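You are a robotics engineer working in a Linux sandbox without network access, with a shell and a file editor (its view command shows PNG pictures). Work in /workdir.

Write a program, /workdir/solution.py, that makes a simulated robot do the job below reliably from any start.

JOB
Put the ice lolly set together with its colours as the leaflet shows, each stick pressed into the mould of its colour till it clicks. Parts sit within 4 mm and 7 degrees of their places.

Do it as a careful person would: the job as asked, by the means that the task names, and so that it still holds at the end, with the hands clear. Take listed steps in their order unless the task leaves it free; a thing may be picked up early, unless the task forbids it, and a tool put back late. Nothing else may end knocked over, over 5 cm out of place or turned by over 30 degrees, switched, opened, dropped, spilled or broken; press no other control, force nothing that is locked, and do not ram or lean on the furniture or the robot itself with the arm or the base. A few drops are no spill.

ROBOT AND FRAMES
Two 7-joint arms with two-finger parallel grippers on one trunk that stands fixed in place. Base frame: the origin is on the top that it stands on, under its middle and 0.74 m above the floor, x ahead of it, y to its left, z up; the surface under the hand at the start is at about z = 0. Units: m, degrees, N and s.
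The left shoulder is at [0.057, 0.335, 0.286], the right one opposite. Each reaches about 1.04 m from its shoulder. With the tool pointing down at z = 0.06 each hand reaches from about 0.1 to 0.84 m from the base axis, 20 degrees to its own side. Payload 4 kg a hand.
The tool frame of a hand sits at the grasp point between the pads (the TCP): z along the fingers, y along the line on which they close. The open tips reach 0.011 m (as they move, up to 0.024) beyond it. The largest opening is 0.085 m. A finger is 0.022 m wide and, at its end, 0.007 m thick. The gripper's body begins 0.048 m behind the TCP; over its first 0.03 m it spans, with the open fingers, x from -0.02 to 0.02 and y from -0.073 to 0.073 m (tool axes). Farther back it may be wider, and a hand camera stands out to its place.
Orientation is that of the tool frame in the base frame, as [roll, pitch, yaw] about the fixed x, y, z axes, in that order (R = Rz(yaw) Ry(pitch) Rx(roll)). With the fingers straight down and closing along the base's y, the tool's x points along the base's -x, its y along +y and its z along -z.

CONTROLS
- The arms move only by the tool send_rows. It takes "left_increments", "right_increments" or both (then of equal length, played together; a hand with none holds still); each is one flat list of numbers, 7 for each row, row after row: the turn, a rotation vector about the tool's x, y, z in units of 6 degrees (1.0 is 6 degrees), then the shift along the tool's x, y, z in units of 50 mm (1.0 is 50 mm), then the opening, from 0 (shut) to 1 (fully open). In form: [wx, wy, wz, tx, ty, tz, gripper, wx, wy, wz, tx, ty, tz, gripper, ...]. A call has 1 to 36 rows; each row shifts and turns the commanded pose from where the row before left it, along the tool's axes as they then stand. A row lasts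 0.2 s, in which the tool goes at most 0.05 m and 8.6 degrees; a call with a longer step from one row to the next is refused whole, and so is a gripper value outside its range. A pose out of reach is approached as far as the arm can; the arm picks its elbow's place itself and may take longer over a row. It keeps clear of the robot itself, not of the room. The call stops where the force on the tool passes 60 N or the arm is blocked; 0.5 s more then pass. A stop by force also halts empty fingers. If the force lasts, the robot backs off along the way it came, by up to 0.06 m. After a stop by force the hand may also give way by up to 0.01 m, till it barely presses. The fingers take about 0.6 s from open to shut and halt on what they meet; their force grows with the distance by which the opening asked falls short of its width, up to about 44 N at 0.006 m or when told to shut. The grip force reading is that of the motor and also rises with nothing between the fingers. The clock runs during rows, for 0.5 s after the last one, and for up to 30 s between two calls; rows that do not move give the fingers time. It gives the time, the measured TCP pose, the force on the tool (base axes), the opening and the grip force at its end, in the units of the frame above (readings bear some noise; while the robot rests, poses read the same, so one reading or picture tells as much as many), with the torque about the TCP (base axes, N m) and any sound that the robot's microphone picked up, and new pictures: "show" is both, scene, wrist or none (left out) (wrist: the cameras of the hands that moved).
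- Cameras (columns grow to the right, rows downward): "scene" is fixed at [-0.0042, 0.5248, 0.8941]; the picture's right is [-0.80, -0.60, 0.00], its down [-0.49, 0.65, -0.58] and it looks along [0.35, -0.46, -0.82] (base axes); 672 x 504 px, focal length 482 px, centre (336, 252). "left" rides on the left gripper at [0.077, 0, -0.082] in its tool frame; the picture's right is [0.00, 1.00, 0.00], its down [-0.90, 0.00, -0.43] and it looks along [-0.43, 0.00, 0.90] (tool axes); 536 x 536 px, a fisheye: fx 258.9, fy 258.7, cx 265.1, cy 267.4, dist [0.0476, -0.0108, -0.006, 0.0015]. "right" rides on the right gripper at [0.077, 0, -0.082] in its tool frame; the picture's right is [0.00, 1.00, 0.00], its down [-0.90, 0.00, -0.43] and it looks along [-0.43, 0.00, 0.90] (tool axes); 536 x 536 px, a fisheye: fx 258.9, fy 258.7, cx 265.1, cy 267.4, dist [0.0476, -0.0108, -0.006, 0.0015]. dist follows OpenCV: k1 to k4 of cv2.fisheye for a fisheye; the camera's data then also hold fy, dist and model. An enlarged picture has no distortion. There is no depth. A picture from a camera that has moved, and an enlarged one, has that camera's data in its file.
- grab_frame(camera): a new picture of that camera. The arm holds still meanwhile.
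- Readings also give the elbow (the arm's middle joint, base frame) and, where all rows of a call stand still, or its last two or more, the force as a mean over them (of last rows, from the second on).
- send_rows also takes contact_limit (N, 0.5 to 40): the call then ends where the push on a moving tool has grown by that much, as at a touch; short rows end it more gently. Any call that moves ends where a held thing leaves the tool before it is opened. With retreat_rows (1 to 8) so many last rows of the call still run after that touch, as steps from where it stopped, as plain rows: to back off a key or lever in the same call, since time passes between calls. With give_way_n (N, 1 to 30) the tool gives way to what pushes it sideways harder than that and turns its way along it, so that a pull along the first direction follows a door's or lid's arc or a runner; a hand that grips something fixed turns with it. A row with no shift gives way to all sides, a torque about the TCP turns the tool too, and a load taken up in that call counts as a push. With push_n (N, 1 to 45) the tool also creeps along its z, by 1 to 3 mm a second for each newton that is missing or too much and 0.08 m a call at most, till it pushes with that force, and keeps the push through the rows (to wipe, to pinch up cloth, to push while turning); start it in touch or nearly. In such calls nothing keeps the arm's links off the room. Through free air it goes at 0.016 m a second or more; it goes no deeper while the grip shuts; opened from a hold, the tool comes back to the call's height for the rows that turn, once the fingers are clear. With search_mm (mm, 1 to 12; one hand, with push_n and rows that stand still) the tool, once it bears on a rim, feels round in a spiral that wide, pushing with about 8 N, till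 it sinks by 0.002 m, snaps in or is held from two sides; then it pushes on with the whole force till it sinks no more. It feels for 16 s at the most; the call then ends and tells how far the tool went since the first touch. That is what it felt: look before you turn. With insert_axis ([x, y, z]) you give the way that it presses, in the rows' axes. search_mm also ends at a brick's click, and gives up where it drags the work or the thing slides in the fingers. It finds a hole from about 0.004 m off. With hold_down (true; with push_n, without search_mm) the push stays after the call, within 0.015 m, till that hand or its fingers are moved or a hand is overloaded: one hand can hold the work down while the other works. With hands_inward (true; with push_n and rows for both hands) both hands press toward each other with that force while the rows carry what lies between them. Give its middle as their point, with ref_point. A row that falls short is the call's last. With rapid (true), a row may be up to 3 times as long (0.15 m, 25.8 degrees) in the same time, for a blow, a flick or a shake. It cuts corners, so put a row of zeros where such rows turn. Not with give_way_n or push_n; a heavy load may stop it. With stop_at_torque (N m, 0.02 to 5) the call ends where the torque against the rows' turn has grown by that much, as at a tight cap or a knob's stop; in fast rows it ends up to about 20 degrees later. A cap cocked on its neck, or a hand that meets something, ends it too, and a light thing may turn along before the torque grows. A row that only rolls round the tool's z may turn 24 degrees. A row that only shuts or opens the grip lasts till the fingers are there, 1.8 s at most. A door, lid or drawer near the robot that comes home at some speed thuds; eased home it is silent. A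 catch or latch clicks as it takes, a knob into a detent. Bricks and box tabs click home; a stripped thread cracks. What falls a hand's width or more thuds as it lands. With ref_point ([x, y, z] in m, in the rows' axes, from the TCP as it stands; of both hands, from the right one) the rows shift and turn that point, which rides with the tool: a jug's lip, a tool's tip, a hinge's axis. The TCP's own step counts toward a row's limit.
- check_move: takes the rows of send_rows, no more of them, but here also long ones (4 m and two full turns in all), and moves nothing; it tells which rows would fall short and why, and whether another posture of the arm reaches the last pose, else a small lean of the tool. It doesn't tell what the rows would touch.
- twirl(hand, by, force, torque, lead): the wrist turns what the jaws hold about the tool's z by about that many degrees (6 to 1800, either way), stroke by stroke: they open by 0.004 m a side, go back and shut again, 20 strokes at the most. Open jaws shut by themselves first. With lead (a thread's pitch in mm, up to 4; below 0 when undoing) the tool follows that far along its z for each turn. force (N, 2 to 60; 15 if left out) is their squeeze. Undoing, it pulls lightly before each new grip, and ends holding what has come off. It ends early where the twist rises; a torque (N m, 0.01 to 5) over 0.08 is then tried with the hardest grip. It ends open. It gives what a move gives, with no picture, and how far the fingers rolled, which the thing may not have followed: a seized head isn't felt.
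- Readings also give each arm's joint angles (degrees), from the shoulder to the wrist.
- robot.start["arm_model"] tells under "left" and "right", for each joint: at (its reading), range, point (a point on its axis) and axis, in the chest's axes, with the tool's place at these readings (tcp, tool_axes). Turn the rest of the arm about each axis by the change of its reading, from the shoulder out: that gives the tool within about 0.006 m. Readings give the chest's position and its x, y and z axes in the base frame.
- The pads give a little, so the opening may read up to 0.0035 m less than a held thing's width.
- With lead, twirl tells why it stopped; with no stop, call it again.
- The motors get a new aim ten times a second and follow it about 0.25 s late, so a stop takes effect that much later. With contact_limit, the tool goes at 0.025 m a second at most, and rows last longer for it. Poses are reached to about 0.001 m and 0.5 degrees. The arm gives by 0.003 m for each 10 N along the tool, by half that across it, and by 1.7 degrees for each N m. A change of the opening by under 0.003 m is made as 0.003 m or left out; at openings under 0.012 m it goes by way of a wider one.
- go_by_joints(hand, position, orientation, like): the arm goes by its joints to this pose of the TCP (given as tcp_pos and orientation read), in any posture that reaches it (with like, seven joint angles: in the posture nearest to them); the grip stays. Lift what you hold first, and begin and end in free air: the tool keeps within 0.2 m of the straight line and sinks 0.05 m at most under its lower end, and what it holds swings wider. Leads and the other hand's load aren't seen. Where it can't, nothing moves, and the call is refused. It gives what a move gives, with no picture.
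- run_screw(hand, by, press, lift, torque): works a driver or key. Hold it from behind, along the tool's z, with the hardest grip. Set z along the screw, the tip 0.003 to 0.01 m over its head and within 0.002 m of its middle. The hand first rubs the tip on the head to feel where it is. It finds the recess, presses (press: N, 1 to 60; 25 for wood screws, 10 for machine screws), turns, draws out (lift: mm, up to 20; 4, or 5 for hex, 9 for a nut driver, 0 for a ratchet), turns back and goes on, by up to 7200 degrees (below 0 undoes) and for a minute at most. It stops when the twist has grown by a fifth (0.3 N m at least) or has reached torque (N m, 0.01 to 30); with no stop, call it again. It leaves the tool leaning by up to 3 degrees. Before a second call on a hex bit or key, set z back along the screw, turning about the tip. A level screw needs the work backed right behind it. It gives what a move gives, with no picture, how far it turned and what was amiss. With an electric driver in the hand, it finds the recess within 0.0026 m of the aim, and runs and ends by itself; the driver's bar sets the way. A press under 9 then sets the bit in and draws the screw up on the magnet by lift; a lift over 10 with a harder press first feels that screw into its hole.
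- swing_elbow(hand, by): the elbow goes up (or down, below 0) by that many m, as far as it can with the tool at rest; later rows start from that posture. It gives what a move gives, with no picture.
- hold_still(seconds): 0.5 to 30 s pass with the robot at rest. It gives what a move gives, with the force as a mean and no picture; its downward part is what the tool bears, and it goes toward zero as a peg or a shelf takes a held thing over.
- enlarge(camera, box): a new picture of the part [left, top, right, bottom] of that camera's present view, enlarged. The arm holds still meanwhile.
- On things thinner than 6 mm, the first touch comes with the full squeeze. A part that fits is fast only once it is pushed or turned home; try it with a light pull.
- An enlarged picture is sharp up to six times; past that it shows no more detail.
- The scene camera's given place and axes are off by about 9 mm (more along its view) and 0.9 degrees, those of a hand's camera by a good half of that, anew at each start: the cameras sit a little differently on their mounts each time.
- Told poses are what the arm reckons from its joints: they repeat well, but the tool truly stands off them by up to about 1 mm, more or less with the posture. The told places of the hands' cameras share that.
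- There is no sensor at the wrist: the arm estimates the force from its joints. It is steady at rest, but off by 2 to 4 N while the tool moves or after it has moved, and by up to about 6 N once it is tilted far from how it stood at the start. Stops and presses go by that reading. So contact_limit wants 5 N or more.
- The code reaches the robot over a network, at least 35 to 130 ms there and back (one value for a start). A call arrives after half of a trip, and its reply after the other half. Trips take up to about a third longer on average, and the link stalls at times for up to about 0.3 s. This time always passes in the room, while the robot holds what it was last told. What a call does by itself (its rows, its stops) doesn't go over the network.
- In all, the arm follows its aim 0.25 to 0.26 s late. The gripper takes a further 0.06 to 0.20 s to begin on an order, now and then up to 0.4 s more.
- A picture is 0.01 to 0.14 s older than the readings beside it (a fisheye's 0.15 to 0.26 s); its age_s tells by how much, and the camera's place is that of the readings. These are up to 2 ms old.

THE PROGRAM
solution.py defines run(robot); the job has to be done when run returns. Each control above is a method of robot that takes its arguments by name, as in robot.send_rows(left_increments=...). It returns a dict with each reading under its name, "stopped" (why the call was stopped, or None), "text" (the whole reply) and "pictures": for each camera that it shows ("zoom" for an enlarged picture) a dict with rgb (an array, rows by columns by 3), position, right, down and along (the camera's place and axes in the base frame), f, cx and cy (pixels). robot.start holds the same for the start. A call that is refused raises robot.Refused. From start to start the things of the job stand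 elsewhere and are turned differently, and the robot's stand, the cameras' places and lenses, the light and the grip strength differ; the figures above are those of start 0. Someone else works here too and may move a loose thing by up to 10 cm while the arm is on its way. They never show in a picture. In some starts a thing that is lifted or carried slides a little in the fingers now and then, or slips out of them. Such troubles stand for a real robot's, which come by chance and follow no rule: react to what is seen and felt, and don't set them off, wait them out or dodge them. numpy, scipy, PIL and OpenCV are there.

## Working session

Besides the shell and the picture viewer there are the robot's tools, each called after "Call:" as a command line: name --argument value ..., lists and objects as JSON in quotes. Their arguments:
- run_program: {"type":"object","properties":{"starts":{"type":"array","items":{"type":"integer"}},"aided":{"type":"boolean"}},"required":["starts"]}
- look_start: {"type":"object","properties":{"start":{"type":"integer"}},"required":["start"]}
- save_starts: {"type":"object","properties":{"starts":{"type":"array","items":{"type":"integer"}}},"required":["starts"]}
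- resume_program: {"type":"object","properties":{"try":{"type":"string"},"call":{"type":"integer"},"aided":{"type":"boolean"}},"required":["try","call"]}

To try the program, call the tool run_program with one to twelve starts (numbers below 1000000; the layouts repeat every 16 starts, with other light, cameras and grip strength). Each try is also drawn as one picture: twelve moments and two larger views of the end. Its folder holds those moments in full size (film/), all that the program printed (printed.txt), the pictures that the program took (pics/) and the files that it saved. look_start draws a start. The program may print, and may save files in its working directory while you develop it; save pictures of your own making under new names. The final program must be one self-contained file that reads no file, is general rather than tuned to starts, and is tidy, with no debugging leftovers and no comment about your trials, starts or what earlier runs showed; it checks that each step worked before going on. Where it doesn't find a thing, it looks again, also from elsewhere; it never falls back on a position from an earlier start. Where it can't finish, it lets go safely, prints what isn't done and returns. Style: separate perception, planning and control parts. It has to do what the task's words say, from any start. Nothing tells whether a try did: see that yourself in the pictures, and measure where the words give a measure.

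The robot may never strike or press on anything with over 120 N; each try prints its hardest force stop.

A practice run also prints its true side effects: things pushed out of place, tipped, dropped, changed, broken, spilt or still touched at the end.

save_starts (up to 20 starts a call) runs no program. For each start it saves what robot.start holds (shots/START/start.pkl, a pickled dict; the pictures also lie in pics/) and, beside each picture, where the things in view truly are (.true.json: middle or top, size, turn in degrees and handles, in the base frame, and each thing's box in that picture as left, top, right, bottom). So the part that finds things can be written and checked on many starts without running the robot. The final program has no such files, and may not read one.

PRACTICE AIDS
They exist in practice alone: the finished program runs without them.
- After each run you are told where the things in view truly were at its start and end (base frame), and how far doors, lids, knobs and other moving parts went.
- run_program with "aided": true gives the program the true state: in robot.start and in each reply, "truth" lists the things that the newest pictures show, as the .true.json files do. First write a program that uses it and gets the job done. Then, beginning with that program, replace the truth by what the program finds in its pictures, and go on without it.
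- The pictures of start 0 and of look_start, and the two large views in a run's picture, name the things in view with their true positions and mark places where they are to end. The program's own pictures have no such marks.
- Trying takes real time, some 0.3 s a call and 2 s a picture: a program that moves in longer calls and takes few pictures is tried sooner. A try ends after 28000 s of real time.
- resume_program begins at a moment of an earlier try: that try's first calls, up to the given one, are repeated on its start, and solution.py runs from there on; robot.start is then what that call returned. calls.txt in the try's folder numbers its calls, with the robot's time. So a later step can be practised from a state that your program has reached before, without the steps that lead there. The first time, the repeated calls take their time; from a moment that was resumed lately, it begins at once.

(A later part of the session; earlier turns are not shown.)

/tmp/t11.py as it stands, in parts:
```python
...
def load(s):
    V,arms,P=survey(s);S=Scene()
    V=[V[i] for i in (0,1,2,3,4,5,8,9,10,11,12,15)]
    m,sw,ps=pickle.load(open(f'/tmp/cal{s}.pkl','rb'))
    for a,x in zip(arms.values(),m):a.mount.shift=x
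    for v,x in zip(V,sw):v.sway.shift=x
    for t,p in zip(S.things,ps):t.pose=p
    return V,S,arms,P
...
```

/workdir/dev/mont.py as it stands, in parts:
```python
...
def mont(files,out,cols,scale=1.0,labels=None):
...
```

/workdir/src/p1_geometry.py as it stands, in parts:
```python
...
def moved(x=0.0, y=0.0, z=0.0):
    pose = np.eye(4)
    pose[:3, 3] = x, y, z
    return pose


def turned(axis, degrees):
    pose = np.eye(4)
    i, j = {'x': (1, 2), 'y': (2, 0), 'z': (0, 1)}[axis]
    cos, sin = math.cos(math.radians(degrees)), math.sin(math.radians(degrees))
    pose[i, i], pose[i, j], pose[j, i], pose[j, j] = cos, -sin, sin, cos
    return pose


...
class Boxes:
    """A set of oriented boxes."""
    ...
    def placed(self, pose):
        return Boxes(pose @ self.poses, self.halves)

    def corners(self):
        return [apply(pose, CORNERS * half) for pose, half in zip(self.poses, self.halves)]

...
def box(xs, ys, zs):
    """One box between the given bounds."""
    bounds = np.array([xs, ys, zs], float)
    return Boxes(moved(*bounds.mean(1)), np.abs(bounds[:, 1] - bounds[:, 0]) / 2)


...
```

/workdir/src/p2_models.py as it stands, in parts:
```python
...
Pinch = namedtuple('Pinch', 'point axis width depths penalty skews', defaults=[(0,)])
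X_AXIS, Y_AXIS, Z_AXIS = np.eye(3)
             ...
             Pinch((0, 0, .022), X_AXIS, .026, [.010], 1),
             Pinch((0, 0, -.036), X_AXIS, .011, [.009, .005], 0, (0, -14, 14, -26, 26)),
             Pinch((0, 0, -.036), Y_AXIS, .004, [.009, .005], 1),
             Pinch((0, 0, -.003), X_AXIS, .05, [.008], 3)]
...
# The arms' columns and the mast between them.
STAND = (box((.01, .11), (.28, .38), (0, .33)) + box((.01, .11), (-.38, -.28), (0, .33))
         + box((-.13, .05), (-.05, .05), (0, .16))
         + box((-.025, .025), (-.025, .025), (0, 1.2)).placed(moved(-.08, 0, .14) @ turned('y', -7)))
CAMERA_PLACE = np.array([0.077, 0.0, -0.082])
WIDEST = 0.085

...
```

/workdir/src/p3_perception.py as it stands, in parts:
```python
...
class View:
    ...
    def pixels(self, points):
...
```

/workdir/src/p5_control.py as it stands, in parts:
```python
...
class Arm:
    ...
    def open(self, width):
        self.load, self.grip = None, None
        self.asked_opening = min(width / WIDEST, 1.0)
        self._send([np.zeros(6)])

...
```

View /workdir/view/a.png

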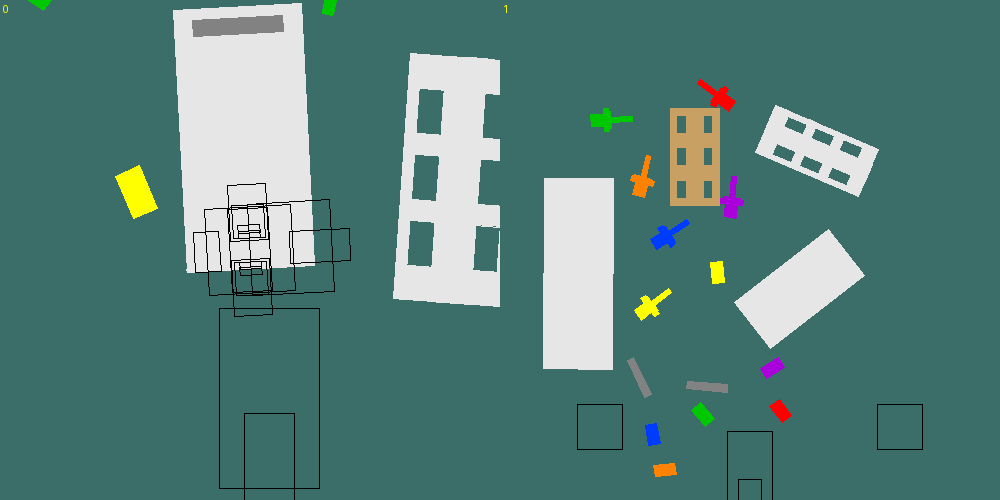

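```bash
cd /workdir; cat > /tmp/t19.py <<'E'
import sys;sys.path.insert(0,'/tmp')
from t11 import *
ims=[]
def wire(v,B,c,sc=2.5,r=100):
    im=cv2.resize(np.clip(v.image*1.5,0,255).astype(np.uint8),None,fx=sc,fy=sc,interpolation=cv2.INTER_CUBIC)
    for k in B.corners():
        for i in range(8):
            for b in (1,2,4):
                if not i&b:
                    for q in v.pixels(np.linspace(k[i],k[i|b],25)): cv2.circle(im,tuple(int(z) for z in np.clip((q+.5)*sc,-9,9999)),1,(255,0,255),-1)
    q=((v.pixels(np.array(c)))*sc).astype(int);R=int(r*sc);im=np.pad(im,((R,R),(R,R),(0,0)));return im[q[1]:q[1]+2*R,q[0]:q[0]+2*R]
for s in (11,):
    V,S,arms,P=load(s)
    for i in (4,5,6,9,10,11): ims.append(wire(V[i],STAND,(0,0,.08)))
mont(ims,'view/a.png',3,1)
E
python /tmp/t19.py
```

```text
(no output)
```

View /workdir/view/a.png

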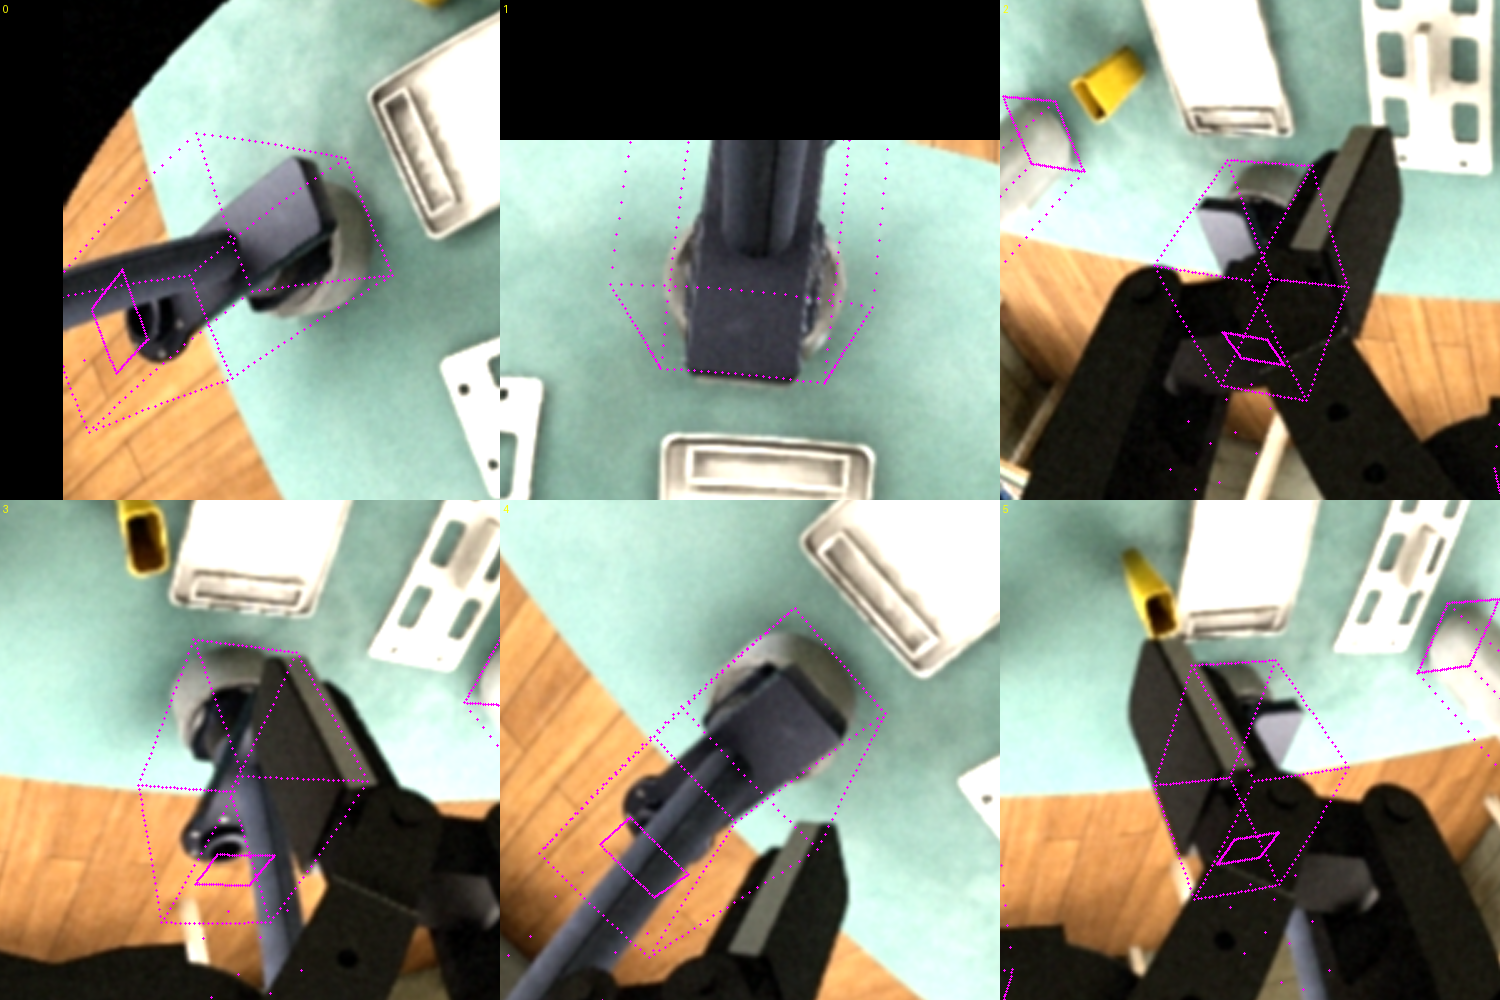

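```bash
cd /workdir; cat > /tmp/t20.py <<'E'
import sys;sys.path.insert(0,'/tmp')
from t11 import *
from scipy.optimize import least_squares
V,S,arms,P=load(11)
def full(i,p): 
    q=((V[i].pixels(np.array((0,0,.08))))*2.5).astype(int);return (np.array(p)+q-250)/2.5-.5
for name,obs in (('corner+',{4:(303,157),5:(297,380),10:(288,165)}),('corner-',{4:(335,228),5:(188,373),10:(348,222)}),('root',{4:(235,255),5:(255,250),10:(232,260)}),('elbow',{4:(155,325),9:(225,335),10:(160,300)})):
    r=least_squares(lambda x:np.concatenate([V[i].pixels(x)-full(i,p) for i,p in obs.items()]),[0,0,.1]);print(name,r.x,np.abs(r.fun).max())
ims=[]
for s in (0,4,6,8,11,12,13,15):
    ims.append(pickle.load(open(f'shots/{s}/start.pkl','rb'))['pictures']['scene']['rgb'])
    print(s,np.round(pickle.load(open(f'shots/{s}/start.pkl','rb'))['pictures']['scene']['position'],2),end='')
mont(ims,'view/a.png',4,.55)
E
python /tmp/t20.py
```

```text
corner+ [0.07  0.028 0.091] 0.6233911879094478
corner- [ 0.07  -0.023  0.084] 1.4894905477849534
root [0.001 0.002 0.096] 3.273641618180477
elbow [-0.092  0.004  0.09 ] 7.176264429867047
0 [-0.    0.52  0.89]4 [-0.08 -0.23  0.96]6 [-0.3  -0.24  0.72]8 [-0.17 -0.85  0.75]11 [ 0.03 -0.48  0.89]12 [ 1.48 -0.81  1.23]13 [-0.38  1.43  1.03]15 [-0.12  1.08  0.88]
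```

View /workdir/view/a.png

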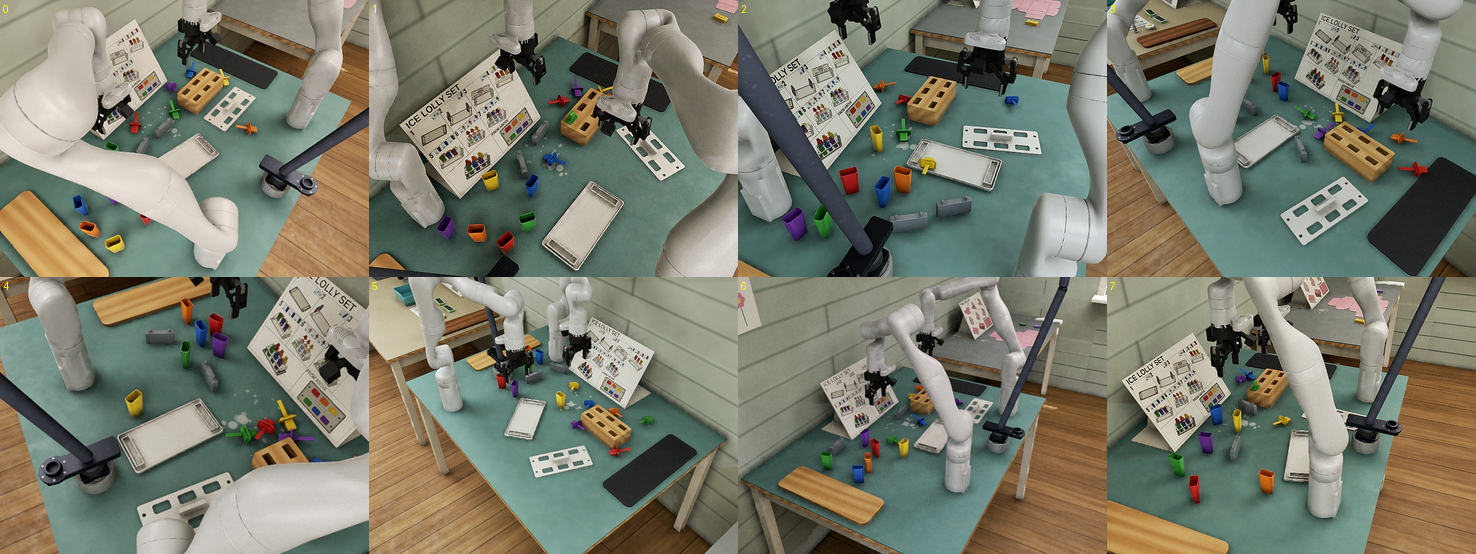

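```bash
cd /workdir; python - <<'E'
p='src/p2_models.py';s=open(p).read()
a=s.index("STAND = (");b=s.index("CAMERA_PLACE =")
s=s[:a]+'''STAND = (box((.01, .11), (.28, .38), (0, .33)) + box((.01, .11), (-.38, -.28), (0, .33))
         + sum((box((-x, x), (-y, y), (0, .07)) for x, y in ((.05, .026), (.04, .04), (.026, .05))), Boxes())
         + box((-.12, .072), (-.028, .028), (.06, .097))
         + box((-.022, .022), (-.022, .022), (0, 1.2)).placed(moved(0, 0, .09) @ turned('y', -13)))
'''+s[b:]
s=s.replace("""             Pinch((0, 0, -.036), X_AXIS, .011, [.009, .005], 0, (0, -14, 14, -26, 26)),
""","""             Pinch((0, 0, -.036), X_AXIS, .011, [.009, .005], 0, (0, -14, 14, -24, 24)),
             Pinch((0, 0, -.048), X_AXIS, .011, [.009, .005], 1, (0, -14, 14, -24, 24)),
""")
open(p,'w').write(s)
E
sed -i 's/(0,0,.08)))/(0,0,.12)))/; s/for i in (4,5,6,9,10,11)/for i in (4,5,10)/; s/sc=2.5,r=100/sc=1.5,r=150/' /tmp/t19.py; python /tmp/t19.py
export OMP_NUM_THREADS=1 OPENBLAS_NUM_THREADS=1; timeout 550 python /tmp/t16.py 0 1 2 3 4 5 6 7 > /tmp/o1 2>&1 & timeout 550 python /tmp/t16.py 8 9 10 11 12 13 14 15 > /tmp/o2 2>&1; wait; cat /tmp/o1 /tmp/o2 | sed 's/>0\/0//g; s/ | /|/g; s/np.float64//g'
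```

```text
0 4 gs 8 l2/21SH
1 5 ys 10 l7/34SH|ps 6 l2/1H
2 4 rs 7 r5/16SH
3 4 os 6 l5/16SH|ys 8 r2/24SH|bs 6 r5/16SH
4 4 os 9 r3/32SH|ys 7 l3/31H
5 4 rs 9 r7/34SH
6 5 ps 7 l3/20SH
7 4 ys 10 l6/34SH
8 4 ps 7 r2/14SH
9 4 os 6 r2/1H|ps 7 r2/1H
10 4 os 9 r3/20SH|rs 10 r2/14SH|ys 6 r3/14H
11 4 rs 7 r2/1H
12 4 se 6 l2/15>2/15|rs NONE []|bs 6 l2/16H|ps 8 r2/14SH
13 4 ys 7 r2/21SH
14 5 os 7 l3/14H|rs 7 r2/21SH|bs 9 r2/14SH|gs 6 r2/1H
15 4 rs 6 l2/1H|bs 6 r3/1H
```

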